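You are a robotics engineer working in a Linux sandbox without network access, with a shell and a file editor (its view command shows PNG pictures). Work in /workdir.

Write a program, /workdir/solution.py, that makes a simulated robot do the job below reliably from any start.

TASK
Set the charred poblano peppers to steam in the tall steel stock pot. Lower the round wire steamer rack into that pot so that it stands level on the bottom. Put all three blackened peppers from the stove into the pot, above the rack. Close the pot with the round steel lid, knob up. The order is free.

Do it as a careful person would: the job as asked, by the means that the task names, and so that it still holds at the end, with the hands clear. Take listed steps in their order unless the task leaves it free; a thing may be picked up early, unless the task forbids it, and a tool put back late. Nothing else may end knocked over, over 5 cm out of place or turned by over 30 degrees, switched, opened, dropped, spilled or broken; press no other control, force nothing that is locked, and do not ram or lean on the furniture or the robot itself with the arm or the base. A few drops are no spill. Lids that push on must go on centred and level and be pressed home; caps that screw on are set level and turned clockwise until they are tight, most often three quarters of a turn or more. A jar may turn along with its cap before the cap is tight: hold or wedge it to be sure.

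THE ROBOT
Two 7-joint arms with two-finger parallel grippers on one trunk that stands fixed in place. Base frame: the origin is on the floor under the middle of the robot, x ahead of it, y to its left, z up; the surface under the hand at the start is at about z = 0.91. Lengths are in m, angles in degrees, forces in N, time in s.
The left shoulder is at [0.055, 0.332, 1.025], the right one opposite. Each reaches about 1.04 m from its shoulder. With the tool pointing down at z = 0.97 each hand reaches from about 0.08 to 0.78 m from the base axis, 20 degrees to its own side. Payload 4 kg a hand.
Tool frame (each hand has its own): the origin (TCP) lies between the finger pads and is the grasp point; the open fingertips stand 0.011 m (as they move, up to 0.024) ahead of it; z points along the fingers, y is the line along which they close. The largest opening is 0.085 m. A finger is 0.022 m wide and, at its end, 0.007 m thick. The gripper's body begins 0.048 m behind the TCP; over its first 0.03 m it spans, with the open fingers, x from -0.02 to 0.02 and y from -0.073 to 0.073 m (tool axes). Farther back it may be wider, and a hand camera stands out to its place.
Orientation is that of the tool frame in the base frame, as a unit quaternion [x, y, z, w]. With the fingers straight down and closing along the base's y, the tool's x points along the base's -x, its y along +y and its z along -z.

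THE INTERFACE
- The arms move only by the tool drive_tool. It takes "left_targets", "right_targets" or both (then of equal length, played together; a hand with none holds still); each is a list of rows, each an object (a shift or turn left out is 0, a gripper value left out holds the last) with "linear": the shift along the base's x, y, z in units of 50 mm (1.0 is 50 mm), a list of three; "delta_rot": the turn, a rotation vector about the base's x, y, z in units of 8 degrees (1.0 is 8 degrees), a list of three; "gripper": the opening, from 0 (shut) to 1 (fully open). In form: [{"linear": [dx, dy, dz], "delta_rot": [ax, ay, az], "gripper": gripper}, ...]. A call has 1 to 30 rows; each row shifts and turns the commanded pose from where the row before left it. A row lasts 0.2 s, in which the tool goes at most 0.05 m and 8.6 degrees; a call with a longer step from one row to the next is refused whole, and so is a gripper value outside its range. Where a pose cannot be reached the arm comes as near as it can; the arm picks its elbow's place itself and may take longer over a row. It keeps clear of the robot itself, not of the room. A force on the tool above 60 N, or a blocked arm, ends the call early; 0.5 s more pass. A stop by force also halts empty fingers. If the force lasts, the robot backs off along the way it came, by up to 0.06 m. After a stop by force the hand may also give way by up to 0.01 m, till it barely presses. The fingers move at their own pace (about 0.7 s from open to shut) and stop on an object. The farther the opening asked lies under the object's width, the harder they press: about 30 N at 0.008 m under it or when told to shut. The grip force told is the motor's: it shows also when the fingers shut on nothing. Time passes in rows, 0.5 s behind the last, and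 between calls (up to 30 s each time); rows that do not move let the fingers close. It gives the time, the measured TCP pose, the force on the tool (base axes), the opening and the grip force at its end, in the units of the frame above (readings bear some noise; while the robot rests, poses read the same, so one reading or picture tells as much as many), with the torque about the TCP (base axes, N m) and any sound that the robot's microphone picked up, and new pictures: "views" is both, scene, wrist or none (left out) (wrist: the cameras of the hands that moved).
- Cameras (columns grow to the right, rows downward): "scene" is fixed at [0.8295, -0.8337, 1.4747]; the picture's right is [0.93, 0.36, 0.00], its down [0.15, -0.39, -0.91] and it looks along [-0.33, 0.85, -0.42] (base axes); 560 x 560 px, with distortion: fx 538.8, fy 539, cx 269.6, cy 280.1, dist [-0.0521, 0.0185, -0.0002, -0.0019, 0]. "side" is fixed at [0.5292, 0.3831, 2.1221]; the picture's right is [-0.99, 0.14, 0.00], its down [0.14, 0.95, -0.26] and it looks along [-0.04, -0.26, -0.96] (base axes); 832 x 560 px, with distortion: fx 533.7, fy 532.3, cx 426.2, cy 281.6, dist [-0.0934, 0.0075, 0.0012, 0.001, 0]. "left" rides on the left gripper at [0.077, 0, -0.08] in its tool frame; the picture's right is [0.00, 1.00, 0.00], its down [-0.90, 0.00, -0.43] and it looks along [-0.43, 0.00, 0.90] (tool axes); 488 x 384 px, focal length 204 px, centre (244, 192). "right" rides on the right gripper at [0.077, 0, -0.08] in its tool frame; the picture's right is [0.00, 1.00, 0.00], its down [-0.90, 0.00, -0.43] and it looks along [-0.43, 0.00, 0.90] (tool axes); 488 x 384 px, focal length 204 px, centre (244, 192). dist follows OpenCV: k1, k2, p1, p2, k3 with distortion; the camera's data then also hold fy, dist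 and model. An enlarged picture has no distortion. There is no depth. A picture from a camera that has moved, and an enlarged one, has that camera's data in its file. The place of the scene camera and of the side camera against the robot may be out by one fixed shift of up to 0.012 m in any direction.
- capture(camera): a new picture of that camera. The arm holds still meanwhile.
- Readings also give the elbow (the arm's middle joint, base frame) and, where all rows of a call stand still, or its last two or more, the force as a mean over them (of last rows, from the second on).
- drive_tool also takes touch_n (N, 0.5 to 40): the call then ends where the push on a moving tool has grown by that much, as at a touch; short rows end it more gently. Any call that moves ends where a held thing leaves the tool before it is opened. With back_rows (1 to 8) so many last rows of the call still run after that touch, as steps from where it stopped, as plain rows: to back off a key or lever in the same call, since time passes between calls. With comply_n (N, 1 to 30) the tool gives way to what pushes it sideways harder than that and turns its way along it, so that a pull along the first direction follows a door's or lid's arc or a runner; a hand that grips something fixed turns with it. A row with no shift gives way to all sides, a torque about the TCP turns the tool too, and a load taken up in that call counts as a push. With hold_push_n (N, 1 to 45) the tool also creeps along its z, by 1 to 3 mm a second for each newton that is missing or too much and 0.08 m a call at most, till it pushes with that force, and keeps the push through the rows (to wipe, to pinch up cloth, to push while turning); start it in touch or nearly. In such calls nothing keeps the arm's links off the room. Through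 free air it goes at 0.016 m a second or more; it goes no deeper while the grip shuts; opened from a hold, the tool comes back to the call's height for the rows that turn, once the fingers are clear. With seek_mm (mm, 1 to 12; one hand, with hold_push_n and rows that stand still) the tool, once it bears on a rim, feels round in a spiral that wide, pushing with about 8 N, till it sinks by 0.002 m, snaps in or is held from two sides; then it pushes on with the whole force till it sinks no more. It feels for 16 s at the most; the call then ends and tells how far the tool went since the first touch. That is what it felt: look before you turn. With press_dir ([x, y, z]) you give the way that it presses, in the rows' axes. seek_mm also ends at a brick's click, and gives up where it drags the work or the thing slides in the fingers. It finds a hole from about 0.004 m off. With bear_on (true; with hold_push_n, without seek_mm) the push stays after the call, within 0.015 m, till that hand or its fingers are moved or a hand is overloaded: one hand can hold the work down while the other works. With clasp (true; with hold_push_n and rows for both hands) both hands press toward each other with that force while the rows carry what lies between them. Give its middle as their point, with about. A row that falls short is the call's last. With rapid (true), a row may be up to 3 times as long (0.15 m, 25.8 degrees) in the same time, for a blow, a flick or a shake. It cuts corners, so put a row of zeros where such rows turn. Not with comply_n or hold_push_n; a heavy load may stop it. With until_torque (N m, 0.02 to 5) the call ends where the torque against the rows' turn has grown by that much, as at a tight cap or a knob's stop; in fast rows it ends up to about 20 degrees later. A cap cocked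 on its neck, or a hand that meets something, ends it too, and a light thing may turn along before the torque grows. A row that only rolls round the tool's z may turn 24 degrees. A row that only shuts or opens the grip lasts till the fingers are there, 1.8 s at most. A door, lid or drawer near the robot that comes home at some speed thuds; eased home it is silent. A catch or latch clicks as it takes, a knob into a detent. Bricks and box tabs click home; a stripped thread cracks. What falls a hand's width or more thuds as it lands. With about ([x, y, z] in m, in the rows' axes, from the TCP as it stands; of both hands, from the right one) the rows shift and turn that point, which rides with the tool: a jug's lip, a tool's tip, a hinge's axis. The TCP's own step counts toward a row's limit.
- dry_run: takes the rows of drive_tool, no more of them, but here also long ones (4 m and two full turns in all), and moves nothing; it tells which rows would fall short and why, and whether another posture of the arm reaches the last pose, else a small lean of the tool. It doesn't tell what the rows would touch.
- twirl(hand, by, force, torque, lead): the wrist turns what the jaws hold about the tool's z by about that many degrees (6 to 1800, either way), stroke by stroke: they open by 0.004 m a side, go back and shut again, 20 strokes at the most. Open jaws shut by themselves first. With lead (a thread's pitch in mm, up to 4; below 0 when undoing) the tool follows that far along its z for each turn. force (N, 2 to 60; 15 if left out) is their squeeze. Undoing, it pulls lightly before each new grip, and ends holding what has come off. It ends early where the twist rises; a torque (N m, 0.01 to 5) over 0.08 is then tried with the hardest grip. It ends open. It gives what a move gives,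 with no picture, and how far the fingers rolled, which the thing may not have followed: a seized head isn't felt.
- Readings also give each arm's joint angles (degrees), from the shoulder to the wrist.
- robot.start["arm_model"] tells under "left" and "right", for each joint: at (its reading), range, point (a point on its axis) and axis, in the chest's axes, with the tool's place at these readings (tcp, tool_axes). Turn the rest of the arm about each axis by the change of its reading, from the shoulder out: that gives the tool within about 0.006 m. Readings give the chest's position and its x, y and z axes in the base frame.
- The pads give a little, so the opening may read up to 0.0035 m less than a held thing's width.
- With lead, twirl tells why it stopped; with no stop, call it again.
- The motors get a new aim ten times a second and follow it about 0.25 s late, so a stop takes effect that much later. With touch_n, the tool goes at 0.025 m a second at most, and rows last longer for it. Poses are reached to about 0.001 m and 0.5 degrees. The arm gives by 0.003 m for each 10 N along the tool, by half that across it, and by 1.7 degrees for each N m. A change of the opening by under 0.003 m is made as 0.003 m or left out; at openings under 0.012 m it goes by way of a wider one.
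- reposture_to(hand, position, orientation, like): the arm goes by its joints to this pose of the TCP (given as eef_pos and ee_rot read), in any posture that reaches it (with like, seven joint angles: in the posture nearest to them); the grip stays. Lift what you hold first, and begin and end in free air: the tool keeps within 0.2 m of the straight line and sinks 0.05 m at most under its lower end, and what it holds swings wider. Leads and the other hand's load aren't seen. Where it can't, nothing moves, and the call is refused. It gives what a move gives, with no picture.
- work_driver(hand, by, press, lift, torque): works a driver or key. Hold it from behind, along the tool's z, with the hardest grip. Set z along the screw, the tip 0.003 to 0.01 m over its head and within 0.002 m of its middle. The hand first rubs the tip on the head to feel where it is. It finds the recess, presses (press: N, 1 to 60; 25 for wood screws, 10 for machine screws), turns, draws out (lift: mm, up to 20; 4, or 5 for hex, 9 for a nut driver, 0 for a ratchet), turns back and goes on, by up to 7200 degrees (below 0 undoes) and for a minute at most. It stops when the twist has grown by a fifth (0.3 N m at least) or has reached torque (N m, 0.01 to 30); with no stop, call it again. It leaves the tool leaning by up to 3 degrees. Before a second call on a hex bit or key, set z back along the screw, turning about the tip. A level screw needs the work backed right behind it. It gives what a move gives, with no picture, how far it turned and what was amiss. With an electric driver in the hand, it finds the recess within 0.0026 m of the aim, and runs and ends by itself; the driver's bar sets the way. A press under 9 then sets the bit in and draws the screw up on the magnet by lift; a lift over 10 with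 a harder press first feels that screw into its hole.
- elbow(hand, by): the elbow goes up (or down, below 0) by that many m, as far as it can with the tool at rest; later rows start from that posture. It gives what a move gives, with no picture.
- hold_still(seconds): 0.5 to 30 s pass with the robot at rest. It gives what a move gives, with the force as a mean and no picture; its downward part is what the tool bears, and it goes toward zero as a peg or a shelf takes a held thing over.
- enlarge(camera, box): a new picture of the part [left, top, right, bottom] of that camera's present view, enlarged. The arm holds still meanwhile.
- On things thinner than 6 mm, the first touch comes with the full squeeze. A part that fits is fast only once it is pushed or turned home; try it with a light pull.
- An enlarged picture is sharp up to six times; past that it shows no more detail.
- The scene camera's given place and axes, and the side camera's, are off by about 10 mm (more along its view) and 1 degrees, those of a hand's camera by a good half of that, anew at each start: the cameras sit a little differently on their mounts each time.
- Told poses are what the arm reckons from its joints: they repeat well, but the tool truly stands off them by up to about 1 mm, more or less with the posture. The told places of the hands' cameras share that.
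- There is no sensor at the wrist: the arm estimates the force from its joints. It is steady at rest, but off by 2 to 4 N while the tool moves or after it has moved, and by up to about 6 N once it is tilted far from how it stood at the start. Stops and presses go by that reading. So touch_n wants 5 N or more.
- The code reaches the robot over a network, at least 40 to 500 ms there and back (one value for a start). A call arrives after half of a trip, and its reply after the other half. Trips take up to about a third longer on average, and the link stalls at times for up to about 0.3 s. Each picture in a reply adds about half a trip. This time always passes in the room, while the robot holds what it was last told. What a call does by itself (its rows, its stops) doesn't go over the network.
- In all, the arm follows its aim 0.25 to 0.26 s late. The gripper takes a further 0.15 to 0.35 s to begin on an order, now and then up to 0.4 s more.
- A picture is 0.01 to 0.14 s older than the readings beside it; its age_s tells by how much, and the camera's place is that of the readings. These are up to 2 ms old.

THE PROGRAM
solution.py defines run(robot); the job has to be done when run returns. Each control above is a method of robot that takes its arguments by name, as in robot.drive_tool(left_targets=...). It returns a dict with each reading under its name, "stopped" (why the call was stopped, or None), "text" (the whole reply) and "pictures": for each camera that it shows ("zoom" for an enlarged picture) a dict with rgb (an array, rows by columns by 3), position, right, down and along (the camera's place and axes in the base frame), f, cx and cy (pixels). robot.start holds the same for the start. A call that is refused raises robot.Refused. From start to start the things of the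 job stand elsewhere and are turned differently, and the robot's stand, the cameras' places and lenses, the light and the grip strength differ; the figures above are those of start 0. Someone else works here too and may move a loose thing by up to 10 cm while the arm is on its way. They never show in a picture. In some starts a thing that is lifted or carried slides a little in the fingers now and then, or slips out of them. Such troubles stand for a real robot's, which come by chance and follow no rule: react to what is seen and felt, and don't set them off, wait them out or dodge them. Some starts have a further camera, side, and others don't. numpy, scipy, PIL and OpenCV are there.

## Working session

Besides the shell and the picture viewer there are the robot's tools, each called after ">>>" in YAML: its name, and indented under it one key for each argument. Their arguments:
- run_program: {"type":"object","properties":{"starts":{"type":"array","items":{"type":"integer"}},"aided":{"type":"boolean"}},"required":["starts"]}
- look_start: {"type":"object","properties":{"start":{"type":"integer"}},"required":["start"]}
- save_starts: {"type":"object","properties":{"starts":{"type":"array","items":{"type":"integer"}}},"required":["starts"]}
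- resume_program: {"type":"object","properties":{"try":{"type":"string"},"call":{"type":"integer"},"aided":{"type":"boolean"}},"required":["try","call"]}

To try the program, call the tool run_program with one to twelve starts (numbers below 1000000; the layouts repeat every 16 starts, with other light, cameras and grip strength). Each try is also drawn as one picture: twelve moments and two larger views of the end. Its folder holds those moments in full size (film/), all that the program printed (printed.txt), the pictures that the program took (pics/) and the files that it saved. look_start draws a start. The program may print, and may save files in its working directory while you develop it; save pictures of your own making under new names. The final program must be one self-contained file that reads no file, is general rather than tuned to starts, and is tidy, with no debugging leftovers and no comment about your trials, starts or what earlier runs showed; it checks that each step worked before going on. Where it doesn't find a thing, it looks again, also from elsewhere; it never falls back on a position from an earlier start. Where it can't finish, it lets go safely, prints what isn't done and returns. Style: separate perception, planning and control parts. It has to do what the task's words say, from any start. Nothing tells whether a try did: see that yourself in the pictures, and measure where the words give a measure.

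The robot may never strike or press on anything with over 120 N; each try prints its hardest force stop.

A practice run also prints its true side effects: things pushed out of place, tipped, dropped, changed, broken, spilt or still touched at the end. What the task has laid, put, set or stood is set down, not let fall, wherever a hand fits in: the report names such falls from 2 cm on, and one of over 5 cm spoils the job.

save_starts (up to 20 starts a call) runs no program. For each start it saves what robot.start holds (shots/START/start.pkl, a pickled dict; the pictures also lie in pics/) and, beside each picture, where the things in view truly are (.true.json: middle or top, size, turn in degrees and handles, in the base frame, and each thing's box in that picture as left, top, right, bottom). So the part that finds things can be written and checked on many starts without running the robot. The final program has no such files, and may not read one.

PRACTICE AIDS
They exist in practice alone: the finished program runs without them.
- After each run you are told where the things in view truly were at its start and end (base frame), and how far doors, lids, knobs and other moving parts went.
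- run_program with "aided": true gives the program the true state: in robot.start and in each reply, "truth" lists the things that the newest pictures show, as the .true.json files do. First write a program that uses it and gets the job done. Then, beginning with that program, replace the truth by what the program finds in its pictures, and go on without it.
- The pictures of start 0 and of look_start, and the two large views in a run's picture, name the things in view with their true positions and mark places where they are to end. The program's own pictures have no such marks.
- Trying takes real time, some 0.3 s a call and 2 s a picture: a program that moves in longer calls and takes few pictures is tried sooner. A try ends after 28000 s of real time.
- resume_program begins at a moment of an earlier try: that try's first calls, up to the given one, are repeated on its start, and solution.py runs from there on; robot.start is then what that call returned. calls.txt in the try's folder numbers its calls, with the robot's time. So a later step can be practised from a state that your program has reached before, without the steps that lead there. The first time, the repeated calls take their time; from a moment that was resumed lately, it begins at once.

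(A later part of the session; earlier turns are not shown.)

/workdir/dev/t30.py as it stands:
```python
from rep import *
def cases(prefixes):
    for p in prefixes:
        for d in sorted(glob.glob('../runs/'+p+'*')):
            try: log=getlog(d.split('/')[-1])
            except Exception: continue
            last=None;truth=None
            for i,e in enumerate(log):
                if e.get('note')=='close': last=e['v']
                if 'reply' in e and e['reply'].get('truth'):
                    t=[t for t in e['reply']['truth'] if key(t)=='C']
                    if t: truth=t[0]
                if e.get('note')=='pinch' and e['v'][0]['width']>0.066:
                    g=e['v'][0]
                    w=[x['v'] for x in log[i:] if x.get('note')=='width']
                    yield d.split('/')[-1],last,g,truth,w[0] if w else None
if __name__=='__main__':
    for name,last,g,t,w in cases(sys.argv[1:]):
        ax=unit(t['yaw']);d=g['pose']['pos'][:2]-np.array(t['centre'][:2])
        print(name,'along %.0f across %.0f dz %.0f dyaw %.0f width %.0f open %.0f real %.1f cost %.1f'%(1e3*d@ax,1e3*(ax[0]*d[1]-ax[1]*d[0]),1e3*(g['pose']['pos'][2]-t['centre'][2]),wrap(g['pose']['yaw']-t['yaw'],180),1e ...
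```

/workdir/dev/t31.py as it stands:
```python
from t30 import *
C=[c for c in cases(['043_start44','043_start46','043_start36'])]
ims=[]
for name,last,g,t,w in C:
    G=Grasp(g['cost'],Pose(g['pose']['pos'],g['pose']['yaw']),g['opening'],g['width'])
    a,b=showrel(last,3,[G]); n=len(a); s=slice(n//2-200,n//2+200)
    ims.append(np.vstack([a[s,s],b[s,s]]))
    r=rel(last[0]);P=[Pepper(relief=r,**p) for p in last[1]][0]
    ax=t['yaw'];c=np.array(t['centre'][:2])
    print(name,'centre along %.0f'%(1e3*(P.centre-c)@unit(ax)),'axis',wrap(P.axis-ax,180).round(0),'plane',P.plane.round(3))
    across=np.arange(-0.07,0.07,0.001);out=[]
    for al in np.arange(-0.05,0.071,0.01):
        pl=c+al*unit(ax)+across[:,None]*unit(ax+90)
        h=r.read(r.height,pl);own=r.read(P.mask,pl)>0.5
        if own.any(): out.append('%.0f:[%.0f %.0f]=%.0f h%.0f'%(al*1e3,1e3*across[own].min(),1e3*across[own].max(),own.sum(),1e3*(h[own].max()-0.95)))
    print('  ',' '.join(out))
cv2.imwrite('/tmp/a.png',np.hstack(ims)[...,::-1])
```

```bash
cd /workdir; cat dev/parts/30_arm.py dev/parts/40_job.py
```

```text
# ----------------------------------------------------------------------------------------------------
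# Control: one arm
# ----------------------------------------------------------------------------------------------------

class Arm:
    """Moves one arm and takes pictures with its camera."""

    def __init__(self, robot, side):
        self.robot, self.side = robot, side
        self.reach = Reach(robot.start, side)
        self.reply = robot.start
        self.mount = np.zeros(6)
        self.aim = FULL_OPENING     # the opening last asked for
        self.grasp = None           # where and how the thing in the hand was taken
        model = robot.start["arm_model"][side]
        self.pose = self._measured(np.copysign(180, model["at"][6] * model["axis"][6][2]))
        self.home = Pose(at(self.reach.shoulder + [0.36, np.copysign(0.08, self.pose.pos[1]), 0], TRAVEL_Z), 0, (10, 0))

    def _measured(self, near_yaw):
        axes = Rotation.from_quat(self.reply[f"{self.side}_ee_rot"]).as_matrix()
        return Pose.from_axes(self.reply[f"{self.side}_eef_pos"], axes, near_yaw)

    @property
    def opening(self):
        return self.reply[f"{self.side}_gripper_width"]

    @property
    def grip_force(self):
        return self.reply[f"{self.side}_grasp_force"]

    def _drive(self, rows, **options):
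        self.reply = self.robot.drive_tool(**{f"{self.side}_targets": rows}, **options)
        return self.reply["stopped"]

    def _steps(self, start, goal, stride, eased):
        """Poses from start to goal, each within reach and one row from the last."""
        turn = abs(goal.yaw - start.yaw) + np.linalg.norm(goal.lean - start.lean)
        count = max(np.linalg.norm(goal.pos - start.pos) / stride, turn / 7.0)
        shares = np.linspace(0, 1, int(count * (1.5 if eased else 1)) + 2)[1:]
        if eased:
            shares = shares ** 2 * (3 - 2 * shares)
        return [self.reach.fit(start.toward(goal, share)) for share in shares]

    def move(self, *goals, stride=0.045, touch=None):
        """Go through the goals on straight lines. Gives why it stopped short, or None."""
        path, start = [self.pose], self.pose
        for goal in goals:
            for step in self._steps(start, goal, stride, eased=touch is None):
                last = path[-1]
                parts = int(np.degrees(Rotation.from_matrix(step.axes @ last.axes.T).magnitude()) / 7.9) + 1
                path += [last.toward(step, (k + 1) / parts) for k in range(parts)]
            start = goal
        options = {} if touch is None else {"touch_n": touch}
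        for first in range(0, len(path) - 1, 30):
            leg = path[first:first + 31]
            rows = [{"linear": ((b.pos - a.pos) / 0.05).tolist(),
                     "delta_rot": (Rotation.from_matrix(b.axes @ a.axes.T).as_rotvec(degrees=True) / 8).tolist()}
                    for a, b in zip(leg, leg[1:])]
            stopped = self._drive(rows, **options)
            measured = self._measured(leg[len(leg) // 2].yaw)
            if stopped or np.linalg.norm(measured.pos - leg[-1].pos) > 0.006:
                self.pose = measured
                return stopped or "fell short"
            self.pose = leg[-1]
        return None

    def go(self, *goals, **options):
        """Move where nothing should be in the way."""
        stopped = self.move(*goals, **options)
        if stopped:
            raise Trouble(f"the {self.side} arm stopped: {stopped}")

    def travel(self, goal, height=CLEAR_Z, stride=0.045):
        """Rise above the pot's rim, cross over and come down to the goal."""
        way = [self.pose.at_height(height)] if self.pose.pos[2] < height - 0.001 else []
        if goal.pos[2] < height - 0.001:
            way.append(goal.at_height(height))
        self.go(*way, goal, stride=stride)

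    def lower(self, goal, early=0.015, beyond=0.012):
        """Sink toward the goal till something bears the load. Gives the height of that over the goal."""
        z = goal.pos[2]
        if not self.move(goal.at_height(min(z + early, self.pose.pos[2])), stride=0.005, touch=TOUCH):
            self.move(goal.at_height(z - beyond), stride=0.002, touch=TOUCH)
        return self.pose.pos[2] - z

    def grip(self, opening):
        self.aim = float(np.clip(opening, 0, FULL_OPENING))
        self._drive([{"gripper": self.aim / FULL_OPENING}])

    def squeeze(self, force):
        """Close in ever smaller steps till the fingers press with that force, or can press no harder.
        The peak at the first touch, before the aim lies well under the opening, does not count."""
        while self.aim > max(self.opening - 0.009, 0.015):
            if self.grip_force >= force and self.aim < self.opening - 0.003:
                return
            self.grip(self.aim - (0.0031 if self.grip_force < 10 else 0.001 if self.grip_force < 17 else 0.0003))

    def reach_for(self, grasp, has_stayed, slack):
        """Put the open fingers round a thing, after a last look that it is still there."""
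        hover = grasp.pose.backed_off(0.05)
        self.grip(grasp.opening)
        self.travel(hover.at_height(max(hover.pos[2], CLEAR_Z)))
        self.go(hover, stride=0.005, touch=2 * TOUCH)
        if not has_stayed(self.look()):
            raise Trouble("the thing to take has moved")
        self.grasp = grasp
        if self.move(grasp.pose, stride=0.005, touch=TOUCH):
            if self.pose.pos[2] > grasp.pose.pos[2] + slack:
                raise Trouble("the fingers met something")
            self.go(self.pose.backed_off(0.002))

    def release(self):
        """Open a little and draw the fingers out along themselves."""
        self.grip(self.opening + self.grasp.spread)
        self.grasp = None
        self.move(self.pose.backed_off(0.035), stride=0.015)

    def rise(self):
        self.move(self.pose.at_height(TRAVEL_Z), stride=0.025)

    def let_go(self):
        """Set what is still held back where it came from, and withdraw."""
        if self.grasp:
            away = self.pose.pos - self.grasp.pose.pos
            if self.grip_force > 5 and self.opening > 0.0025 and np.linalg.norm(away) > 0.008:
                if np.linalg.norm(away[:2]) > 0.01:
                    self.rise()
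                    self.move(self.grasp.pose.at_height(TRAVEL_Z), stride=0.025)
                self.lower(self.grasp.pose)
            self.release()
        self.rise()
        self.grip(FULL_OPENING)
        self.move(self.home)

    def look(self, target=None, radius=None):
        """A picture from here; with a target, enlarged to a level circle round it."""
        if target is None:
            return View(self.robot.capture(camera=self.side)["pictures"][self.side], self.opening, self.mount)
        seen = (self.pose.local(ring(radius)[:, 0] + target) - CAMERA_PLACE) @ CAMERA_AXES
        pixels = np.clip(FOCAL * seen[:, :2] / np.maximum(seen[:, 2:], 0.01) + PICTURE_SIZE / 2, 0, PICTURE_SIZE)
        box = np.concatenate([pixels.min(axis=0), pixels.max(axis=0)]).astype(int).tolist()
        return View(self.robot.enlarge(camera=self.side, box=box)["pictures"]["zoom"], self.opening, self.mount)

    def scan(self, target, radius, camera_z, baseline):
        """Pictures of a target from over it and from six places round about."""
        views = []
        for shift in [np.zeros(2)] + [baseline * unit(angle) for angle in range(15, 360, 60)]:
            self.travel(self.reach.viewpoint(target, camera_z, shift))
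            views.append(self.look(target, radius))
        return views

    def calibrate(self):
        """Find how the camera sits on its bracket from pictures of whatever lies ahead."""
        middle = at(self.reach.shoulder * [1, 0.85, 1] + [0.49, 0, 0], 1.30)
        for attempt in range(3):
            views = []
            for x, y, yaw, lean in ((0, 0, 0, 25), (0, 0, 65, 25), (0, 0.08, 0, 25), (-0.06, 0, 0, 8),
                                    (0.03, 0, 0, 45), (0, -0.04, -65, 25)):
                aim = Pose(middle + [x, y - 0.08 * attempt, 0], yaw, (lean, 0))
                self.travel(aim.to(aim.pos - aim.axes @ CAMERA_PLACE))
                views.append(self.look())
            self.mount, agreeing = calibrate(views)
            if agreeing > 80:
                return
        raise Trouble(f"the {self.side} camera could not be calibrated")

    def unwind(self):
        """Turn the camera outward and take the posture with all joints mid-range."""
        x, y, _ = self.pose.pos
        self.move(Pose((x, y, TRAVEL_Z), self.pose.yaw / 2))
        self.reply = self.robot.reposture_to(
            hand=self.side, position=self.home.pos.tolist(), like=[0, 10, 0, 80, 0, 80, 0],
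            orientation=Rotation.from_matrix(self.home.axes).as_quat().tolist())
        self.pose = self._measured(0)


# ----------------------------------------------------------------------------------------------------
# Control: the job
# ----------------------------------------------------------------------------------------------------

class Job:
    """The steps of the job. The left hand takes rack and lid, the right hand the peppers."""
    TRIES = 8
    PEPPER_GRIP = 21.0              # holds a pepper without crushing it
    PEPPER_BULK = 28e-6             # the least that a pepper adds to the contents of the pot
    LID_SIGHT_ERROR = (0.003, 1.5)  # the shift and tilt by which a picture of the held lid may be out

    def __init__(self, robot):
        self.left, self.right = Arm(robot, "left"), Arm(robot, "right")
        self.scout = Scout(self.left, self.right)
        self.troubles = (Trouble, robot.Refused)
        self.contents = None        # of the pot, as last seen
        self.peppers_in = 0
        self.laid = False           # whether the last attempt let a pepper go in the pot
        self.failed_pinches = []
        self.askew_lid = None       # the lid, while it lies on the pot without being seated
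        self.lid_aim = np.zeros(3)  # how far off the pot's middle to aim the lid

    def persist(self, attempt, has_worked):
        """Make attempts at a step till a look shows that it is done."""
        for _ in range(self.TRIES):
            try:
                attempt()
            except self.troubles as trouble:
                print(f"Looking again, as {trouble}.")
                note('TROUBLE', str(trouble))
                self.let_go()
            if has_worked():
                return
        raise Trouble("too many attempts have failed")

    def let_go(self):
        """Withdraw both arms, an empty one first."""
        for arm in sorted((self.left, self.right), key=lambda arm: arm.grasp is not None):
            try:
                arm.let_go()
            except self.troubles as trouble:
                print(f"The {arm.side} arm stays where it is, as {trouble}.")

    def prepare(self):
        for arm in (self.left, self.right):
            arm.unwind()
            arm.calibrate()
            arm.travel(arm.home)

    def take_round(self, kind, seen, grasp, lift=TRAVEL_Z + 0.01):
        """Pick up the rack or the lid. Gives how it lies in the hand."""
        def has_stayed(view):
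            now = find_tilted([view], kind, seen)
            note('hover', now, seen)
            return now.score > Scout.SURE and np.linalg.norm((now.pos - seen.pos)[:2]) < 0.005

        arm = self.left
        note('grasp', grasp)
        arm.reach_for(grasp, has_stayed, slack=0.006)
        arm.grip(0)
        note('width', arm.opening, arm.grip_force, grasp.width)
        if abs(arm.opening - grasp.width) > 0.008:
            raise Trouble(f"the grip missed the {kind.name}")
        held = seen.held_by(arm.pose)
        arm.go(arm.pose.at_height(lift), stride=0.025)
        return held

    def take_rack(self):
        """Pick up the rack, after turning it if it stands too far off to be pinched squarely."""
        arm, scout = self.left, self.scout
        for _ in range(3):
            rack = scout.locate(RACK)
            grasp = plan_rack_pinch(arm.reach, rack, scout.pot)
            if grasp:
                return self.take_round(RACK, rack, grasp)
            grasp, turned = plan_rack_turn(arm.reach, rack, scout.pot)
            self.take_round(RACK, rack, grasp, lift=grasp.pose.pos[2] + 0.008)
            arm.grasp = grasp._replace(pose=turned)
            arm.go(turned.at_height(arm.pose.pos[2]))
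            arm.lower(turned)
            note('turn gap', arm.pose, turned)
            arm.release()
        raise Trouble("the rack cannot be pinched squarely")

    def take_lid(self, lid):
        return self.take_round(LID, lid, plan_knob_pinch(self.left.reach, lid, self.scout.pot))

    def put_rack(self):
        """Stand the rack in the pot, after looking how it hangs in the fingers over it."""
        arm, scout = self.left, self.scout
        held = self.take_rack()
        landing = plan_rack_landing(arm.reach, held, scout.pot)[1]
        for _ in range(3):
            arm.go(landing.at_height(TRAVEL_Z), stride=0.025)
            view, planned = arm.look(), landing
            held = scout.held(view, RACK, held)
            scout.follow_pot(view)
            landing = plan_rack_landing(arm.reach, held, scout.pot)[1]
            if np.linalg.norm(landing.pos - planned.pos) < 0.006:
                break
        note('landing', landing)
        arm.go(landing.at_height(TRAVEL_Z - 0.02))
        gap = arm.lower(landing)
        note('gap', gap)
        if gap > 0.025:
            raise Trouble("the rack did not get to the bottom")
        arm.release()
        arm.go(landing.at_height(RIM_Z), landing.at_height(TRAVEL_Z), stride=0.025)
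        arm.grip(FULL_OPENING)

    def tighten(self):
        """Squeeze the pepper, which settles in the fingers as it is carried."""
        self.right.squeeze(self.PEPPER_GRIP)
        note('width', self.right.opening, self.right.grip_force)
        if self.right.opening < 0.025:
            raise Trouble("there is no pepper in the hand")

    def take_pepper(self, pepper, grasp):
        """Pick up a pepper. Gives its underside in the tool frame."""
        def has_stayed(view):
            note('dark', dark_share(view, pepper))
            return dark_share(view, pepper) > 0.65

        arm = self.right
        arm.reach_for(grasp, has_stayed, slack=0.014)
        arm.grip(grasp.width + 0.002)
        underside = arm.pose.local(pepper.underside)
        for z in (arm.pose.pos[2] + 0.01, arm.pose.pos[2] + 0.035, TRAVEL_Z):
            self.tighten()
            arm.go(arm.pose.at_height(z), stride=0.005, touch=2 * TOUCH)
        return underside

    def put_pepper(self):
        """Move one pepper into the pot; if it meets something on the way down, keep farther from the wall."""
        scout = self.scout
        self.laid = False
        pepper, grasp = plan_pepper_pinch(self.right.reach, scout.peppers(), scout.pot, self.failed_pinches)
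        note('pinch', grasp)
        try:
            underside = self.take_pepper(pepper, grasp)
        except Trouble:
            self.failed_pinches.append(grasp.pose)
            raise
        for margin in (0.014, 0.03):
            if self.lay_pepper(underside, margin):
                scout.loose_peppers = [other for other in scout.loose_peppers if other is not pepper]
                self.laid = True
                return
        raise Trouble("the pepper did not get down to the rack")

    def lay_pepper(self, underside, margin):
        """Take the held pepper down into the pot and let it go there, if it gets far enough."""
        arm, scout = self.right, self.scout

        def plan():
            landing = plan_pepper_landing(arm.reach, underside, min(arm.opening + 0.012, FULL_OPENING),
                                          scout.pot, self.contents, self.peppers_in < 2, margin)
            return landing, landing.to(at(scout.pot.pos - landing.axes @ underside.mean(axis=0), TRAVEL_Z))

        self.tighten()
        arm.go(plan()[1], stride=0.025)
        scout.follow_pot(arm.look())
        landing, entry = plan()
        note('landing', landing, arm.opening, arm.grip_force)
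        arm.go(entry, stride=0.025)
        self.tighten()
        if not arm.move(entry.at_height(RIM_Z), landing.at_height(landing.pos[2] + 0.05), stride=0.005, touch=TOUCH):
            arm.lower(landing, beyond=0.03)
        note('gap', arm.pose.pos[2] - landing.pos[2])
        down = arm.pose.pos[2] < landing.pos[2] + 0.04
        if down:
            arm.release()
        arm.go(arm.pose.at_height(RIM_Z), entry, stride=0.025)
        if down:
            arm.grip(FULL_OPENING)
        return down

    def pot_has_filled(self):
        """Whether one more pepper is seen in the pot. Laying one may make the heap settle."""
        before, self.contents = self.contents, self.scout.contents()
        expected = self.PEPPER_BULK * self.peppers_in if self.laid else before.bulk
        return self.contents.bulk > expected + self.PEPPER_BULK

    def take_lid_off(self):
        """Set a lid that lies askew on the pot back where it came from, and aim off for its miss."""
        arm, scout = self.left, self.scout
        held = self.take_lid(self.askew_lid)
        self.lid_aim -= limited(at(self.askew_lid.pos - scout.pot.pos, 0), 0.0025)
        rest = scout.last_seen[LID.name].pos
        arm.grasp = arm.grasp._replace(pose=pose_for(held, rest, arm.reach.heading(rest)))
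        arm.let_go()

    def put_lid(self):
        """Lay the lid on the pot, while the right hand's camera makes sure that the pot has stayed."""
        arm, watcher, scout = self.left, self.right, self.scout
        if self.askew_lid:
            self.take_lid_off()
        scout.locate(POT)
        held = self.take_lid(scout.locate(LID))
        watcher.travel(watcher.reach.viewpoint(scout.pot.pos, 1.32, stand_off=0.24))
        seat, yaw = scout.pot.pos + self.lid_aim, arm.reach.heading(scout.pot.pos)
        arm.go(pose_for(held, seat, yaw).at_height(TRAVEL_Z + 0.01), stride=0.025)
        held = scout.held(arm.look(), LID, held).drawn_toward(held, *self.LID_SIGHT_ERROR)
        view = watcher.look(scout.pot.pos, 0.15).mask(held.carried_by(arm.pose).points(LID.outline), 0.015)
        seen = find_round([view], POT, scout.pot.pos[:2], 0.11)[0]
        note('watcher', seen, scout.pot)
        if np.linalg.norm(seen.pos - scout.pot.pos) > 0.018:
            raise Trouble("the pot has moved")
        landing = pose_for(held, seat, yaw)
        arm.go(landing.at_height(TRAVEL_Z + 0.01))
        gap = arm.lower(landing, early=0.02, beyond=0.015)
        note('gap', gap)
        if gap > 0.02:
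            raise Trouble("the lid did not get down to the pot")
        arm.release()
        arm.grip(FULL_OPENING)
        watcher.travel(watcher.home)

    def pot_is_closed(self):
        """Whether the lid is seen on the pot with its rim down all round."""
        lid = self.scout.lid_on_pot()
        seated = lid is not None and lid.points(LID.rim)[:, 2].max() < RIM_Z + 0.0083
        self.askew_lid = None if seated else lid
        return seated

    def place_rack(self):
        self.scout.locate(POT)
        self.persist(self.put_rack, self.scout.rack_is_in)
        self.left.travel(self.left.home)
        self.contents = self.scout.contents()

    def place_pepper(self):
        self.persist(self.put_pepper, self.pot_has_filled)
        self.peppers_in += 1

    def place_lid(self):
        self.right.travel(self.right.home)
        self.persist(self.put_lid, self.pot_is_closed)
        self.left.travel(self.left.home)


def run(robot):
    """Do the steps in turn; if one cannot be done, let go and say what is left."""
    job = Job(robot)
    steps = [("setting up the cameras", job.prepare), ("the rack", job.place_rack),
             *((f"pepper {number}", job.place_pepper) for number in (1, 2, 3)), ("the lid", job.place_lid)]
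    try:
        while steps:
            steps[0][1]()
            steps.pop(0)
        print("The peppers lie on the rack in the pot, and the lid is on.")
    except job.troubles as trouble:
        print(f"Not done, as {trouble}: {', '.join(name for name, _ in steps)}.")
        job.let_go()
```

```bash
cd /workdir/dev; sed -i 's/h=r.read(r.height,pl);own=r.read(P.mask,pl)>0.5/h=r.read(r.height,pl[None])[0];own=r.read(P.mask,pl[None])[0]>0.5/' t31.py; python t31.py; python t30.py 043 | head -30; cat parts/24_plans.py | sed -n 1,200p
```

```text
043_start44 centre along -4 axis 4.0 plane [ 0.972  0.05  -0.022]
   -50:[-45 32]=78 h37 -40:[-44 45]=90 h40 -30:[-48 47]=96 h43 -20:[-51 45]=97 h44 -10:[-51 43]=95 h42 0:[-52 43]=96 h43 10:[-47 41]=89 h42 20:[-36 37]=74 h40 30:[-33 33]=67 h44 40:[-33 31]=65 h35 50:[-31 27]=59 h32 60:[-24 24]=49 h27 70:[-17 17]=35 h25
043_start46 centre along -3 axis 3.0 plane [ 0.97   0.05  -0.016]
   -50:[-44 35]=80 h35 -40:[-44 46]=91 h39 -30:[-46 48]=95 h40 -20:[-51 46]=98 h42 -10:[-52 44]=97 h40 0:[-51 40]=92 h42 10:[-47 41]=89 h38 20:[-36 40]=77 h37 30:[-33 36]=70 h35 40:[-32 32]=65 h32 50:[-30 28]=59 h30 60:[-24 25]=50 h27 70:[-18 20]=39 h22
043_start36 centre along -3 axis 3.0 plane [ 0.971  0.054 -0.005]
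   -50:[-44 36]=81 h37 -40:[-44 45]=90 h40 -30:[-47 45]=93 h42 -20:[-53 44]=98 h44 -10:[-55 43]=99 h42 0:[-54 41]=96 h42 10:[-49 41]=91 h42 20:[-35 38]=74 h41 30:[-34 32]=67 h39 40:[-34 30]=65 h34 50:[-31 27]=59 h32 60:[-23 23]=47 h27 70:[-17 16]=34 h25
043_start2010 along 30 across 0 dz -3 dyaw -1 width 73 open 85 real 69.1 cost 5.4
043_start2011 along 28 across -1 dz -5 dyaw 2 width 78 open 84 real 70.7 cost 5.8
043_start2011 along 13 across -2 dz 2 dyaw -13 width 77 open 85 real 69.5 cost 1.7
043_start33 along 30 across -0 dz -2 dyaw -1 width 75 open 85 real 69.1 cost 5.9
043_start36 along 20 across 3 dz -3 dyaw 8 width 79 open 85 real 74.9 cost 4.8
043_start41 along 29 across -0 dz -4 dyaw -2 width 76 open 84 real 70.4 cost 5.9
043_start43 along 30 across -5 dz -2 dyaw -7 width 77 open 85 real 68.9 cost 6.0
043_start44 along 29 across -1 dz -2 dyaw -1 width 77 open 85 real 70.4 cost 6.0
043_start46 along 23 across 4 dz -5 dyaw 13 width 78 open 84 real 73.3 cost 5.9
043_start48 along 22 across 4 dz -5 dyaw 8 width 79 open 85 real 73.9 cost 5.8
043_start49 along 29 across -0 dz -5 dyaw -2 width 78 open 84 real 70.4 cost 6.6
043_start51 along 23 across 4 dz -4 dyaw 9 width 79 open 85 real 73.3 cost 5.9
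043_start56 along 21 across 3 dz -5 dyaw 9 width 78 open 84 real 74.5 cost 5.8


def plan_rack_landing(reach, held, pot):
    """The cost and the pose of standing the held rack in the pot."""
    hull, plans = hand_hull(RACK_OPENING), []
    for turn in range(-120, 121, 10):
        level = pose_for(held, at(pot.pos, POT_FLOOR + RACK_HEIGHT), reach.heading(pot.pos) + turn)
        pose = reach.fit(level)
        cost = (shortfall(room_inside(pot, pose.carry(hull)), 0.022, 0.009) + (turn / 200) ** 2
                + np.sum((pose.lean - level.lean) ** 2) / 4 + reach.extra_lean(level.at_height(RIM_Z + 0.06)) / 20)
        plans.append((cost, pose))
    return min(plans, key=lambda plan: plan[0])


def rack_pinches(reach, rack, pot, skew):
    """The reachable pinches on the three middle rods that lean across them by skew at most."""
    hull = hand_hull(RACK_OPENING)
    for yaw in both_ways(reach, rack.pos, bearing(rack.axes[:, 0])):
        for back, along in lattice(np.arange(-0.012, 0.025, 0.006), range(0, 29, 2)):
            pos = rack.pos - at(back * unit(yaw), -0.005)
            poses = (Pose(pos, yaw, (along, side)) for side in sorted(range(-skew, skew + 1), key=abs))
            pose = next((pose for pose in poses if reach.extra_lean(pose) == 0), None)
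            if pose is not None:
                cost = ((back / 0.03) ** 2 + (pose.lean[1] / 10) ** 2 + (along / 30) ** 2
                        + shortfall(room_outside(pot, pose.carry(hull)), 0.015, 0.005))
                yield Grasp(cost, pose, RACK_OPENING, 2 * ROD_PITCH + 0.003, spread=0.0065)


def plan_rack_pinch(reach, rack, pot):
    """A pinch square to the rods, so that the rack cannot roll, that also fits into the pot; or None."""
    plans = [grasp._replace(cost=grasp.cost + plan_rack_landing(reach, rack.held_by(grasp.pose), pot)[0])
             for grasp in rack_pinches(reach, rack, pot, skew=4)]
    return min((grasp for grasp in plans if grasp.cost < 6), key=lambda grasp: grasp.cost, default=None)


def plan_rack_turn(reach, rack, pot):
    """A pinch, and the pose that then turns the rack on the spot so that its rods point more at the arm."""
    hull, heading, plans = hand_hull(RACK_OPENING), reach.heading(rack.pos), []
    for grasp in rack_pinches(reach, rack, pot, skew=30):
        for yaw in np.linspace(grasp.pose.yaw, heading, 12)[1:]:
            turned = pose_for(rack.held_by(grasp.pose), rack.pos, yaw)
            if reach.extra_lean(turned) > 0 or room_outside(pot, turned.carry(hull)) < 0.01:
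                break
            plans.append((grasp.cost + ((yaw - heading) / 25) ** 2, grasp, turned))
    if not plans:
        raise Trouble("the rack is out of reach")
    return min(plans, key=lambda plan: plan[0])[1:]


def plan_knob_pinch(reach, lid, pot):
    """A pinch on the lid's knob, leaning as the hand will have to over the pot."""
    lean = reach.extra_lean(Pose(at(pot.pos, TRAVEL_Z + 0.01), 0))
    pos, hull, plans = lid.pos + (KNOB_RISE + 0.005) * lid.axes[:, 2], hand_hull(FULL_OPENING), []
    for turn in range(-90, 91, 10):
        level = Pose(pos, reach.heading(pos) + turn, (lean, 0))
        if reach.extra_lean(level) == 0:
            cost = (turn / 90) ** 2 + shortfall(room_outside(pot, level.carry(hull)), 0.02, 0.005)
            plans.append(Grasp(cost, level, 0.07, 2 * KNOB_RADIUS))
    if not plans:
        raise Trouble("the lid is out of reach")
    return min(plans, key=lambda grasp: grasp.cost)


def plan_pepper_pinch(reach, peppers, pot, failed):
    """The pepper that is easiest to take, and the pinch for it."""
    plans = []
    for pepper in peppers:
        for grasp in pinches(pepper, failed)[:20]:
            for yaw in both_ways(reach, grasp.pose.pos, grasp.pose.yaw):
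                upright = Pose(grasp.pose.pos, yaw)
                lean = reach.extra_lean(upright)
                if lean < 30:
                    pose = reach.fit(upright)
                    cost = (grasp.cost + ((yaw - reach.heading(pose.pos)) / 200) ** 2 + (lean / 15) ** 2
                            + shortfall(room_outside(pot, pose.carry(hand_hull(grasp.opening))), 0.015, 0.005))
                    plans.append((pepper, grasp._replace(cost=cost, pose=pose)))
    if not plans:
        raise Trouble("no way to grip a pepper")
    return min(plans, key=lambda plan: plan[1].cost)


def plan_pepper_landing(reach, underside, opening, pot, contents, leave_room, margin):
    """The pose that lays a held pepper lowest in the pot, with a margin to the wall."""
    offsets = lattice(*[np.arange(-0.07, 0.071, 0.007)] * 2, [0])
    places = offsets[np.linalg.norm(offsets, axis=1) < 0.07, None] + at(pot.pos, 0)
    hull = hand_hull(opening)
    tips = lattice((-0.011, 0, 0.011), np.outer((-1, 1), opening / 2 + np.array([0, 0.007])), [fingertip_lead(opening)])

    def resting_height(points):
        ground = contents.relief.read(contents.ground, points[..., :2] + contents.pot.pos[:2] - pot.pos[:2])
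        return np.max(np.maximum(ground, RACK_TOP) - points[..., 2], axis=1)

    plans = []
    for turn, along, side in lattice(range(-105, 106, 15), (0, 8, 16), (-16, -8, 0, 8, 16)):
        pose = reach.fit(Pose(at(pot.pos, RACK_TOP + 0.03), reach.heading(pot.pos) + turn, (along, side)))
        body = places + underside @ pose.axes.T
        lying = resting_height(body)
        z = np.maximum(lying, resting_height(places + tips @ pose.axes.T))
        pos = places + z[:, None, None] * [0, 0, 1]
        middle = np.linalg.norm(body.mean(axis=1)[:, :2] - pot.pos[:2], axis=1)
        cost = ((lying + np.mean(body[..., 2], axis=1) - RACK_TOP) / 0.01 + (z - lying) / 0.005
                + shortfall(room_inside(pot, pos + hull @ pose.axes.T), margin, 0.004)
                + shortfall(room_inside(pot, body), margin, 0.004)
                + np.sum((pose.lean / 20) ** 2) + (turn / 200) ** 2 - leave_room * middle / 0.015)
        plans.append((cost.min(), pose.to(pos[cost.argmin(), 0])))
    for _, pose in sorted(plans, key=lambda plan: plan[0]):
        way = [reach.fit(start.at_height(z)) for start in (pose, pose.backed_off(0.035))
               for z in np.arange(start.pos[2], RIM_Z, 0.02)]
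        if all(room_inside(pot, step.carry(hull)) > 0.005 for step in way):
            return pose
    raise Trouble("no room for the hand in the pot")
```

View /tmp/a.png

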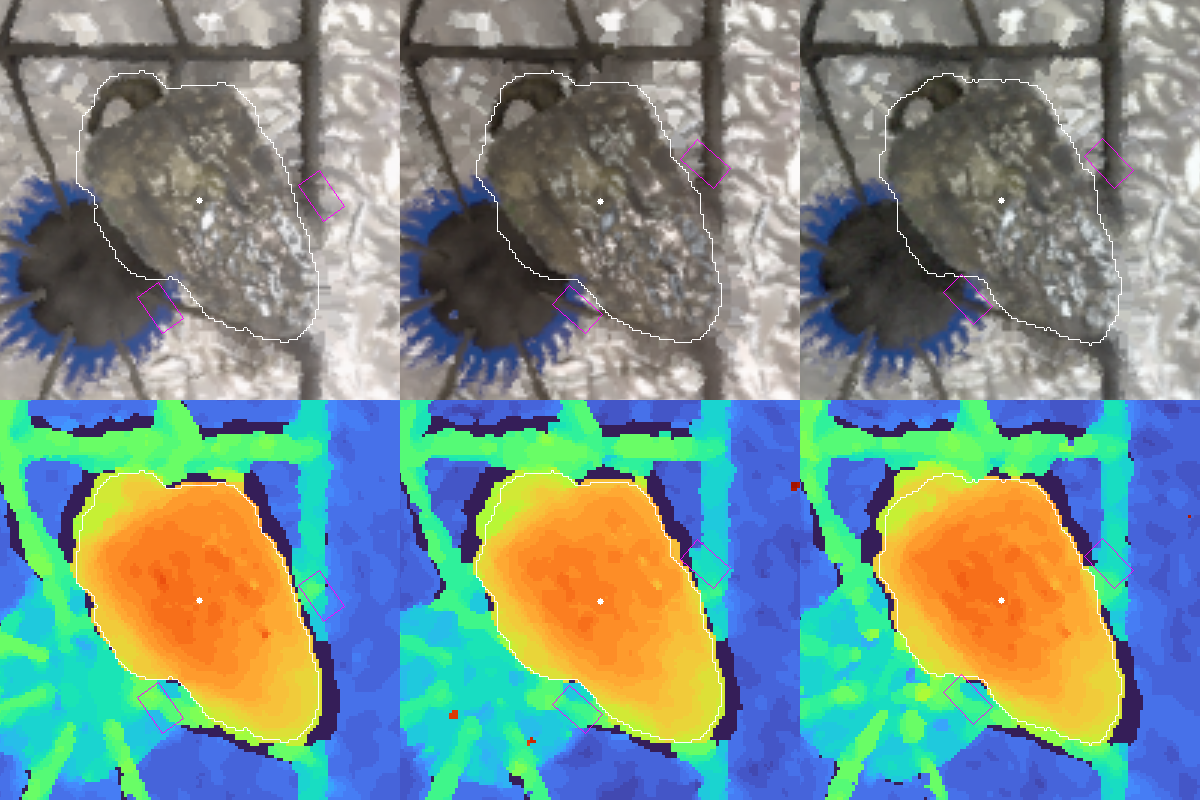

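```bash
cd /workdir; ls runs | tail -30; ls runs/049_start3007; cat runs/049_start3007/printed.txt; wc runs/049_start3007/calls.txt; sed -n 1,5p runs/049_start3007/calls.txt | cut -c1-300
```

```text
043_start33
043_start36
043_start41
043_start43
043_start44
043_start46
043_start48
043_start49
043_start51
043_start56
044_start2011
045_start2011
046_start2011
047_start2011
048_start2011
049_start3000
049_start3001
049_start3002
049_start3003
049_start3004
049_start3005
049_start3006
049_start3007
049_start3008
049_start3009
049_start3010
049_start3011
050_start3007
051_start3007
052_start3007
calls.txt
film
film.png
pics
printed.txt
solution.py
Looking again, as the right arm stopped: stopped in row 1 (right hand): the held thing left the tool; the commanded pose is now the measured one.
The peppers lie on the rack in the pot, and the lid is on.
 301 1204 6490 runs/049_start3007/calls.txt
1 4.6 s drive_tool
2 10.1 s reposture_to
3 12.6 s drive_tool
4 12.7 s capture
5 17.0 s drive_tool
```

```bash
cd /workdir/dev; cat rep.py; echo ----; cat carry.py; echo ----; cat lift.py; echo; echo ---; cat rec.py
```

```text
from h import *
NM={'steamer rack':'rack','tamale pot':'pot','tamale pot lid':'lid'}
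def key(t):
    if 'centre' not in t: return None
    if t['name'] in NM: return NM[t['name']]
    if t['name'].startswith('charred'): return {0.045:'A',0.053:'B',0.09:'C'}.get(t['size'][1],str(t['size']))
def fmt(v):
        if 'score' in v: return 'S(%s tilt %.1f yaw %.0f sc %.2f)'%(v['pos'].round(4),np.degrees(np.arccos(min(1,v['axes'][2,2]))),bearing(v['axes'][:,0]),v['score'])
        if 'lean' in v: return 'P(%s %.0f %s)'%(v['pos'].round(4),v['yaw'],v['lean'].round(1))
        if 'bulk' in v: return 'bulk %.0f'%(v['bulk']*1e6)
        if 'mask' in v: return 'pep(%s %s ax %.0f a %.0f)'%(v['centre'].round(3),np.round(v.get('top',v.get('plane')),3),v['axis'],v['mask'].sum()*Relief.CELL**2*1e4)
        if 'height' in v: return ''
        return ' '.join(k+' '+fmt(x) for k,x in v.items())
    if isinstance(v,list): return ' '.join(fmt(x) for x in v)
    if isinstance(v,(float,np.floating)): return '%.4f'%v
    return str(v)
def report(run,notes=True,lo=0,hi=1e9):
    st={};n=0;print('==',run)
    for e in getlog(run):
        n=e.get('n',n);P=print if lo<=n<=hi else (lambda *a:None)
        if 'note' in e:
            if notes and e['note']!='mount': P('  ',n,e['note'],fmt(e['v']))
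            continue
        r=e['reply']
        if r.get('stopped'):
            h='left' if 'left_targets' in e['kw'] else 'right'
            P('  ',n,'STOP',[s for s in e['stack'] if s not in('_drive','move','run')][:2],r['stopped'][:70],np.round(r[h+'_eef_pos'],4),np.round(r[h+'_force'],1))
        if 'out of reach' in r['text']: P('  ',n,'REACH')
        for t in r.get('truth') or []:
            k=key(t)
            if not k: continue
            c=np.array(t['centre']);o=st.get(k)
            if o is not None and (np.linalg.norm(c-o[0])>0.0025 or abs(t['tilt']-o[1])>1.5): P('  ',n,'  truth',k,c,'yaw',t['yaw'],'tilt',t['tilt'])
            if o is None or np.linalg.norm(c-o[0])>0.0025 or abs(t['tilt']-o[1])>1.5: st[k]=(c,t['tilt'])
def rel(d): r=Relief.__new__(Relief);r.__dict__=d;return r
def notes(log,tag): return [e['v'] for e in log if e.get('note')==tag]
def byn(log,n): return [e for e in log if e.get('n')==n][0]
def mounts(log):
    m=notes(log,'mount');c=[x for x in m if not isinstance(x[1],str)];M={'left':c[0][0],'right':c[-1][0]}
    for x in m:
        if isinstance(x[1],str): M[x[1]]=x[0]
    return M
if __name__=='__main__':
    for r in sys.argv[1:]:
        a=r.split(':');report(a[0],True,*map(int,a[1:]))
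def showrel(v,k=2,gs=()):
    r=rel(v[0]);P=[Pepper(relief=r,**p) for p in v[1]];return drawgrasps(r,P,gs,k)
def overlay(V,kind,S,c=(255,0,0)):
    im=gam(V.rgb).copy();im[V.clear<0.5]//=2
    for p in V.project(S.points(kind.outline)).astype(int): cv2.circle(im,tuple(p.tolist()),0,c,-1)
    return im
----
import numpy as np
from scipy.spatial.transform import Rotation as R
def run(robot):
    def show(r):
        t = [t for t in robot.capture(camera='right')['truth'] if t['name'].startswith('charred') and t['size'][1] > 0.08]
        loc = [(np.round((np.array(x['centre']) - r['right_eef_pos']) * 1000).tolist(), x['yaw'], x['tilt']) for x in t]
        print(r['clock'], round(r['right_eef_pos'][1], 3), r['right_gripper_width'], r['right_grasp_force'], loc, r['stopped'] or '')
        return r['right_grasp_force'] > 3
    show(robot.start)
    for k in range(14):
        n = 8
        s = np.linspace(0, 1, n + 1); s = s * s * (3 - 2 * s)
        d = (0.1 if k % 2 == 0 else -0.1)
        if not show(robot.drive_tool(right_targets=[{"linear": [0, d * x / 0.05, 0]} for x in np.diff(s)])): break
----
AIM = 0.0645
def run(robot):
    def show(r): print(r['clock'], r['right_eef_pos'], r['right_gripper_width'], r['right_grasp_force'], r['stopped'])
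    show(robot.start)
    if AIM: show(robot.drive_tool(right_targets=[{"gripper": AIM / 0.085}]))
    for n in (2, 5, 30, 10):
        show(robot.drive_tool(right_targets=[{"linear": [0, 0, 0.1]}] * n, touch_n=12))
    show(robot.hold_still(seconds=20))

---


import pickle, sys, time, traceback
np.set_printoptions(precision=4, suppress=True, linewidth=200)
LOG=[]
class Rec:
    def __init__(s, robot):
        s._r=robot; s.start=robot.start; s.Refused=robot.Refused; s.width={'left':0.085,'right':0.085}; s.n=0; s.clock=0
    def __getattr__(s,name):
        f=getattr(s._r,name)
        def call(**kw):
            r=f(**kw); s.n+=1
            for h in s.width:
                s.width[h]=r.get(h+'_gripper_width',s.width[h])
            s.clock=r.get('clock',s.clock)
            fr=sys._getframe(1); st=[]
            while fr and len(st)<8: st.append(fr.f_code.co_name); fr=fr.f_back
            e=dict(n=s.n,call=name,stack=st,clock=s.clock,kw={k:(v if 'targets' not in k else len(v)) for k,v in kw.items()},width=dict(s.width),
                   reply={k:v for k,v in r.items() if k not in('pictures',)})
            if r.get('pictures'):
                p=dict(list(r['pictures'].values())[0]); p['png']=cv2.imencode('.png',p.pop('rgb'))[1]; e['pic']=p
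            LOG.append(e)
            return r
        return call
def _plain(v):
    if isinstance(v,(Relief,Contents)): return {k:_plain(x) for k,x in v.__dict__.items()}
    if isinstance(v,Pepper): return {k:x for k,x in v._asdict().items() if k!='relief'}
    if isinstance(v,Kind): return v.name
    if hasattr(v,'_asdict'): return {k:_plain(x) for k,x in v._asdict().items()}
    if isinstance(v,(list,tuple)): return [_plain(x) for x in v]
    if isinstance(v,View): return None
    if isinstance(v,(np.ndarray,np.generic,int,float,str,bool,type(None))): return v
    return type(v).__name__
def note(tag,*v): LOG.append(dict(note=tag,v=_plain(v)))
_cal=calibrate
def calibrate(views):
    r=_cal(views); note('mount',r[0].copy(),r[1]); return r
_fp=find_peppers
def find_peppers(relief):
    f=_fp(relief); note('wide' if len(relief.height)>250 else 'close',relief,f); return f
_ct=Scout.contents
def _contents(self):
    c=_ct(self); note('contents',c); return c
Scout.contents=_contents
_run=run
def run(robot):
    try: _run(Rec(robot))
    except Exception: print(traceback.format_exc()[-450:])
    finally: pickle.dump(LOG,open('log.pkl','wb'))
```

```bash
cd /workdir; for r in 050 051 052; do echo == $r; cat runs/${r}_start3007/printed.txt | cut -c1-200; done; cd dev; python t29.py 2>&1 | head -5; cat t29.py; python rep.py 043_start46 | tail -50 | cut -c1-200
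```

```text
== 050
396.7 [0.5586, -0.4517, 1.1993] [0.955, 0.297, 0.008, 0.002] 0.068 26.4 [([0.585, -0.433, 1.202], -144.0, 1)]
401.4 [0.5587, -0.4521, 1.1992] [0.955, 0.297, 0.008, 0.002] 0.068 26.1 [([0.585, -0.434, 1.202], -144.0, 1)]
406.2 [0.5587, -0.4521, 1.1992] [0.955, 0.297, 0.008, 0.002] 0.068 25.2 [([0.585, -0.434, 1.202], -144.0, 1)]
410.9 [0.5587, -0.4521, 1.1992] [0.955, 0.297, 0.008, 0.002] 0.068 26.2 [([0.585, -0.434, 1.201], -144.0, 1)]
== 051
403.2 [0.4827, -0.0762, 1.1991] [0.911, 0.412, 0.002, -0.001] 0.0608 0.1 [([0.562, -0.057, 0.99], 68.0, 64)]
407.9 [0.4826, -0.0763, 1.1989] [0.911, 0.412, 0.001, -0.002] 0.0608 0.3 [([0.562, -0.057, 0.99], 68.0, 64)]
412.7 [0.4826, -0.0764, 1.1989] [0.911, 0.412, 0.001, -0.002] 0.0608 0.2 [([0.562, -0.057, 0.99], 68.0, 64)]
417.4 [0.4826, -0.0764, 1.1989] [0.911, 0.412, 0.001, -0.002] 0.0608 0.0 [([0.562, -0.057, 0.99], 68.0, 64)]
== 052
396.7 -0.452 0.068 26.4 [([26.0, 19.0, 3.0], -144.0, 1)] 
399.1 -0.352 0.068 26.1 [([26.0, 18.0, 2.0], -144.0, 1)] 
401.4 -0.453 0.068 26.1 [([26.0, 19.0, 3.0], -144.0, 1)] 
403.7 -0.352 0.068 26.2 [([26.0, 18.0, 2.0], -144.0, 1)] 
406.1 -0.452 0.068 25.9 [([26.0, 18.0, 2.0], -144.0, 1)] 
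408.4 -0.351 0.068 25.3 [([26.0, 18.0, 2.0], -144.0, 1)] 
410.7 -0.452 0.068 25.9 [([26.0, 18.0, 3.0], -144.0, 1)] 
413.1 -0.352 0.068 26.3 [([26.0, 18.0, 2.0], -144.0, 1)] 
415.4 -0.453 0.068 25.7 [([26.0, 19.0, 3.0], -144.0, 1)] 
417.8 -0.352 0.068 26.9 [([26.0, 18.0, 2.0], -144.0, 1)] 
420.1 -0.453 0.068 26.4 [([26.0, 19.0, 2.0], -144.0, 1)] 
422.4 -0.352 0.0672 17.5 [([29.0, 20.0, 0.0], -145.0, 5)] 
424.8 -0.452 0.0672 17.7 [([29.0, 20.0, 0.0], -145.0, 5)] 
427.1 -0.352 0.0672 17.9 [([29.0, 20.0, 1.0], -145.0, 5)] 
429.5 -0.453 0.0672 17.4 [([29.0, 20.0, 1.0], -145.0, 6)] 
from rep import *
def traces(run):
    log=getlog(run);F=0;S=[]
    mx=[x[1] for x in notes(log,'width') if len(x)==3][0]
    for e in log:
        if e.get('note')=='pinch': aim=e['v'][0]['width']+0.002;seq=[];S.append(seq)
        if e.get('call')=='drive_tool' and 'right_targets' in e['kw']:
            r=e['reply'];st=e['stack']
            if 'squeeze' in st:
                aim-=0.0031 if F<10 else 0.001 if F<17 else 0.0003
                seq.append('%.1f/%.1f:%.0f'%(aim*1000,r['right_gripper_width']*1000,r['right_grasp_force']))
            elif S and r['right_grasp_force']>3: seq.append('[%s %.1f:%.0f]'%('g' if 'grip' in st else 'm',r['right_gripper_width']*1000,r['right_grasp_force']))
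            F=r['right_grasp_force']
    print(run,'full grip',mx)
    for q in S: print('  ',' '.join(q))
if __name__=='__main__':
    for r in sys.argv[1:]:
        for d in sorted(glob.glob('../runs/'+r+'*')): traces(d.split('/')[-1])
   206 pot S([0.5283 0.0276 1.102 ] tilt 0.0 yaw 0 sc 0.62) S([0.5285 0.0275 1.102 ] tilt 0.0 yaw 0 sc 0.76)
   206 landing P([ 0.5563 -0.0004  0.9857] 112 [ 0. -8.]) 0.0498 21.8000
   207 width 0.0498 21.5000
   208   truth B [0.544 0.014 1.052] yaw 108.0 tilt 20
   209   truth B [0.555 0.005 1.027] yaw 108.0 tilt 20
   210   truth B [0.555 0.006 0.992] yaw 108.0 tilt 20
   211 STOP ['lower', 'lay_pepper'] stopped in row 11 (right hand): the force on the tool changed by as mu [ 0.5577 -0.0015  0.9825] [-3.3 -0.1  2.1]
   211   truth B [0.556 0.005 0.977] yaw 109.0 tilt 18
   211 gap -0.0032
   212   truth B [0.56  0.007 0.975] yaw 108.0 tilt 0
   217 inspect pot S([0.5287 0.0273 1.1019] tilt 0.0 yaw 0 sc 0.76)
   231 contents bulk 157
   245 close  pep([ 0.687 -0.331] [ 0.97   0.05  -0.016] ax -141 a 111)
   245 pinch cost 5.8509 pose P([ 0.6691 -0.351   0.9672] 49 [0. 0.]) opening 0.0840 width 0.0780 spread 0.0120
   249 dark 0.8763
   253   truth C [ 0.685 -0.331  0.972] yaw -142.0 tilt 0
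   260 width 0.0733 21.4000
   261   truth C [ 0.686 -0.331  0.982] yaw -142.0 tilt 1
   261 width 0.0733 21.3000
   262   truth C [ 0.686 -0.33   1.006] yaw -142.0 tilt 0
   262 width 0.0733 21.2000
   263   truth C [ 0.685 -0.331  1.155] yaw -142.0 tilt 10
   264   truth C [ 0.685 -0.331  1.205] yaw -141.0 tilt 13
   265 width 0.0733 21.4000
   266   truth C [0.528 0.028 1.205] yaw 178.0 tilt 5
   267 pot S([0.5286 0.0275 1.102 ] tilt 0.0 yaw 0 sc 0.50) S([0.5287 0.0273 1.102 ] tilt 0.0 yaw 0 sc 0.76)
   267 landing P([0.5146 0.0485 0.9994] 7 [0. 0.]) 0.0718 20.3000
   269 width 0.0718 21.1000
   270 STOP ['lay_pepper', 'put_pepper'] stopped in row 30 (right hand): the held thing left the tool; the comm [0.5121 0.0463 1.0574] [-2.6 -0.6  2.9]
   270   truth C [0.541 0.047 1.04 ] yaw 171.0 tilt 61
   270 gap 0.0580
   271   truth C [0.505 0.079 0.987] yaw -158.0 tilt 33
   288 width 0.0144 0.1000
   288 TROUBLE there is no pepper in the hand
   298 inspect pot S([0.5287 0.0273 1.1019] tilt 0.0 yaw 0 sc 0.78)
   312 contents bulk 458
   315 inspect pot S([0.5283 0.029  1.1019] tilt 0.0 yaw 0 sc 0.78)
   317 inspect lid S([0.5061 0.427  0.9208] tilt 0.0 yaw 0 sc 0.68)
   317 grasp cost 0.0000 pose P([0.5061 0.427  0.973 ] 13 [6.2 0. ]) opening 0.0700 width 0.0390 spread 0.0120
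   321 hover S([0.5061 0.4272 0.9207] tilt 0.6 yaw 0 sc 0.71) S([0.5061 0.427  0.924 ] tilt 0.0 yaw 0 sc 0.68)
   323 width 0.0403 35.6000 0.0390
   324   truth lid [0.506 0.428 1.179] yaw -174.0 tilt 0
   326   truth lid [0.529 0.028 1.175] yaw 140.0 tilt 2
   327 in hand S([0.5261 0.0295 1.154 ] tilt 3.0 yaw -45 sc 0.62) S([0.5283 0.029  1.161 ] tilt 0.0 yaw -45 sc 0.68)
   328 watcher S([0.5323 0.0214 1.102 ] tilt 0.0 yaw 0 sc 0.24) S([0.5283 0.029  1.102 ] tilt 0.0 yaw 0 sc 0.78)
   330   truth lid [0.529 0.028 1.141] yaw 140.0 tilt 1
   331 STOP ['lower', 'put_lid'] stopped in row 11 (left hand): the force on the tool changed by as muc [0.5296 0.0278 1.1629] [-1.   0.3 -0.4]
   331   truth lid [0.53  0.028 1.128] yaw 140.0 tilt 1
   331 gap 0.0078
   337 lid on pot S([0.5291 0.0281 1.1055] tilt 0.8 yaw -0 sc 0.59) 0.5638 S([0.5283 0.029  1.102 ] tilt 0.0 yaw 0 sc 0.78)
```

```bash
cd /workdir/dev; cat h.py | head -80; sed -n 1,200p parts/38_scout.py | grep -n "def peppers" -A48
```

```text
import sys,glob,os,time
sys.path.insert(0,'/workdir/dev')
from util import *
for f in sorted(glob.glob('/workdir/dev/parts/*.py')): exec(compile(open(f).read(),f,'exec'))
def getlog(run): return pickle.load(open(f'/workdir/runs/{run}/log.pkl','rb'))
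def pic(e):
    p=dict(e['pic']); p['rgb']=cv2.imdecode(p['png'],cv2.IMREAD_UNCHANGED); return p
def view(e,mount=np.zeros(6)): return View(pic(e),e['width'][e['kw']['camera']],mount)
def shots(log,tag=None,cam=None): return [e for e in log if 'pic' in e and (tag is None or e['tag']==tag) and (cam is None or e['kw'].get('camera')==cam)]
def tr(e,name): return [t for t in e['reply']['truth'] if t['name']==name and 'centre' in t]
def gam(a,g=0.7): return (255*(np.clip(a,0,255)/255)**g).astype(np.uint8)
def col(h,lo=0.895,hi=1.02): return cv2.applyColorMap(np.clip((h-lo)/(hi-lo)*255,0,255).astype(np.uint8),cv2.COLORMAP_TURBO)[...,::-1].copy()
def up(a): return np.ascontiguousarray(a[::-1,::-1])
def drawgrasps(r,peps,gs,k=3):
    im=cv2.resize(up(gam(r.rgb,0.5)),None,fx=k,fy=k);n=len(r.height)
    hm=cv2.resize(up(col(r.height)),None,fx=k,fy=k,interpolation=cv2.INTER_NEAREST)
    px=lambda xy:((n-0.5-r.index(xy))[...,::-1]*k).astype(np.int32)
    for I in (im,hm):
        for p in peps:
            cs,_=cv2.findContours(cv2.resize(up(p.mask.astype(np.uint8)),None,fx=k,fy=k,interpolation=cv2.INTER_NEAREST),cv2.RETR_EXTERNAL,cv2.CHAIN_APPROX_NONE)
            cv2.drawContours(I,cs,-1,(255,255,255),1);cv2.circle(I,tuple(px(p.centre).tolist()),3,(255,255,255),-1)
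        for g in gs:
            for s in(-1,1):
                q=np.array([g.pose.pos[:2]+a*unit(g.pose.yaw)+s*b*unit(g.pose.yaw+90) for a,b in((-.011,g.opening/2),(.011,g.opening/2),(.011,g.opening/2+.013),(-.011,g.opening/2+.013))])
                cv2.polylines(I,[px(q)],True,(255,0,255),1)
    return im,hm
110:    def peppers(self):
111-        """Peppers outside the pot, seen from close by: where some were left, else after a search."""
112-        for leads in self._pepper_leads():
113-            for lead in leads:
114-                middle = np.mean([other.centre for other in leads
115-                                  if np.linalg.norm(other.centre - lead.centre) < 0.14], axis=0)
116-                self.loose_peppers = self._scan_peppers(middle, 0.135, 1.25, 0.035, 0.0025)
117-                whole = [pepper for pepper in self.loose_peppers if np.linalg.norm(pepper.centre - middle) < 0.08]
118-                if whole:
119-                    return whole
120-        raise Trouble("no further pepper was found")
```

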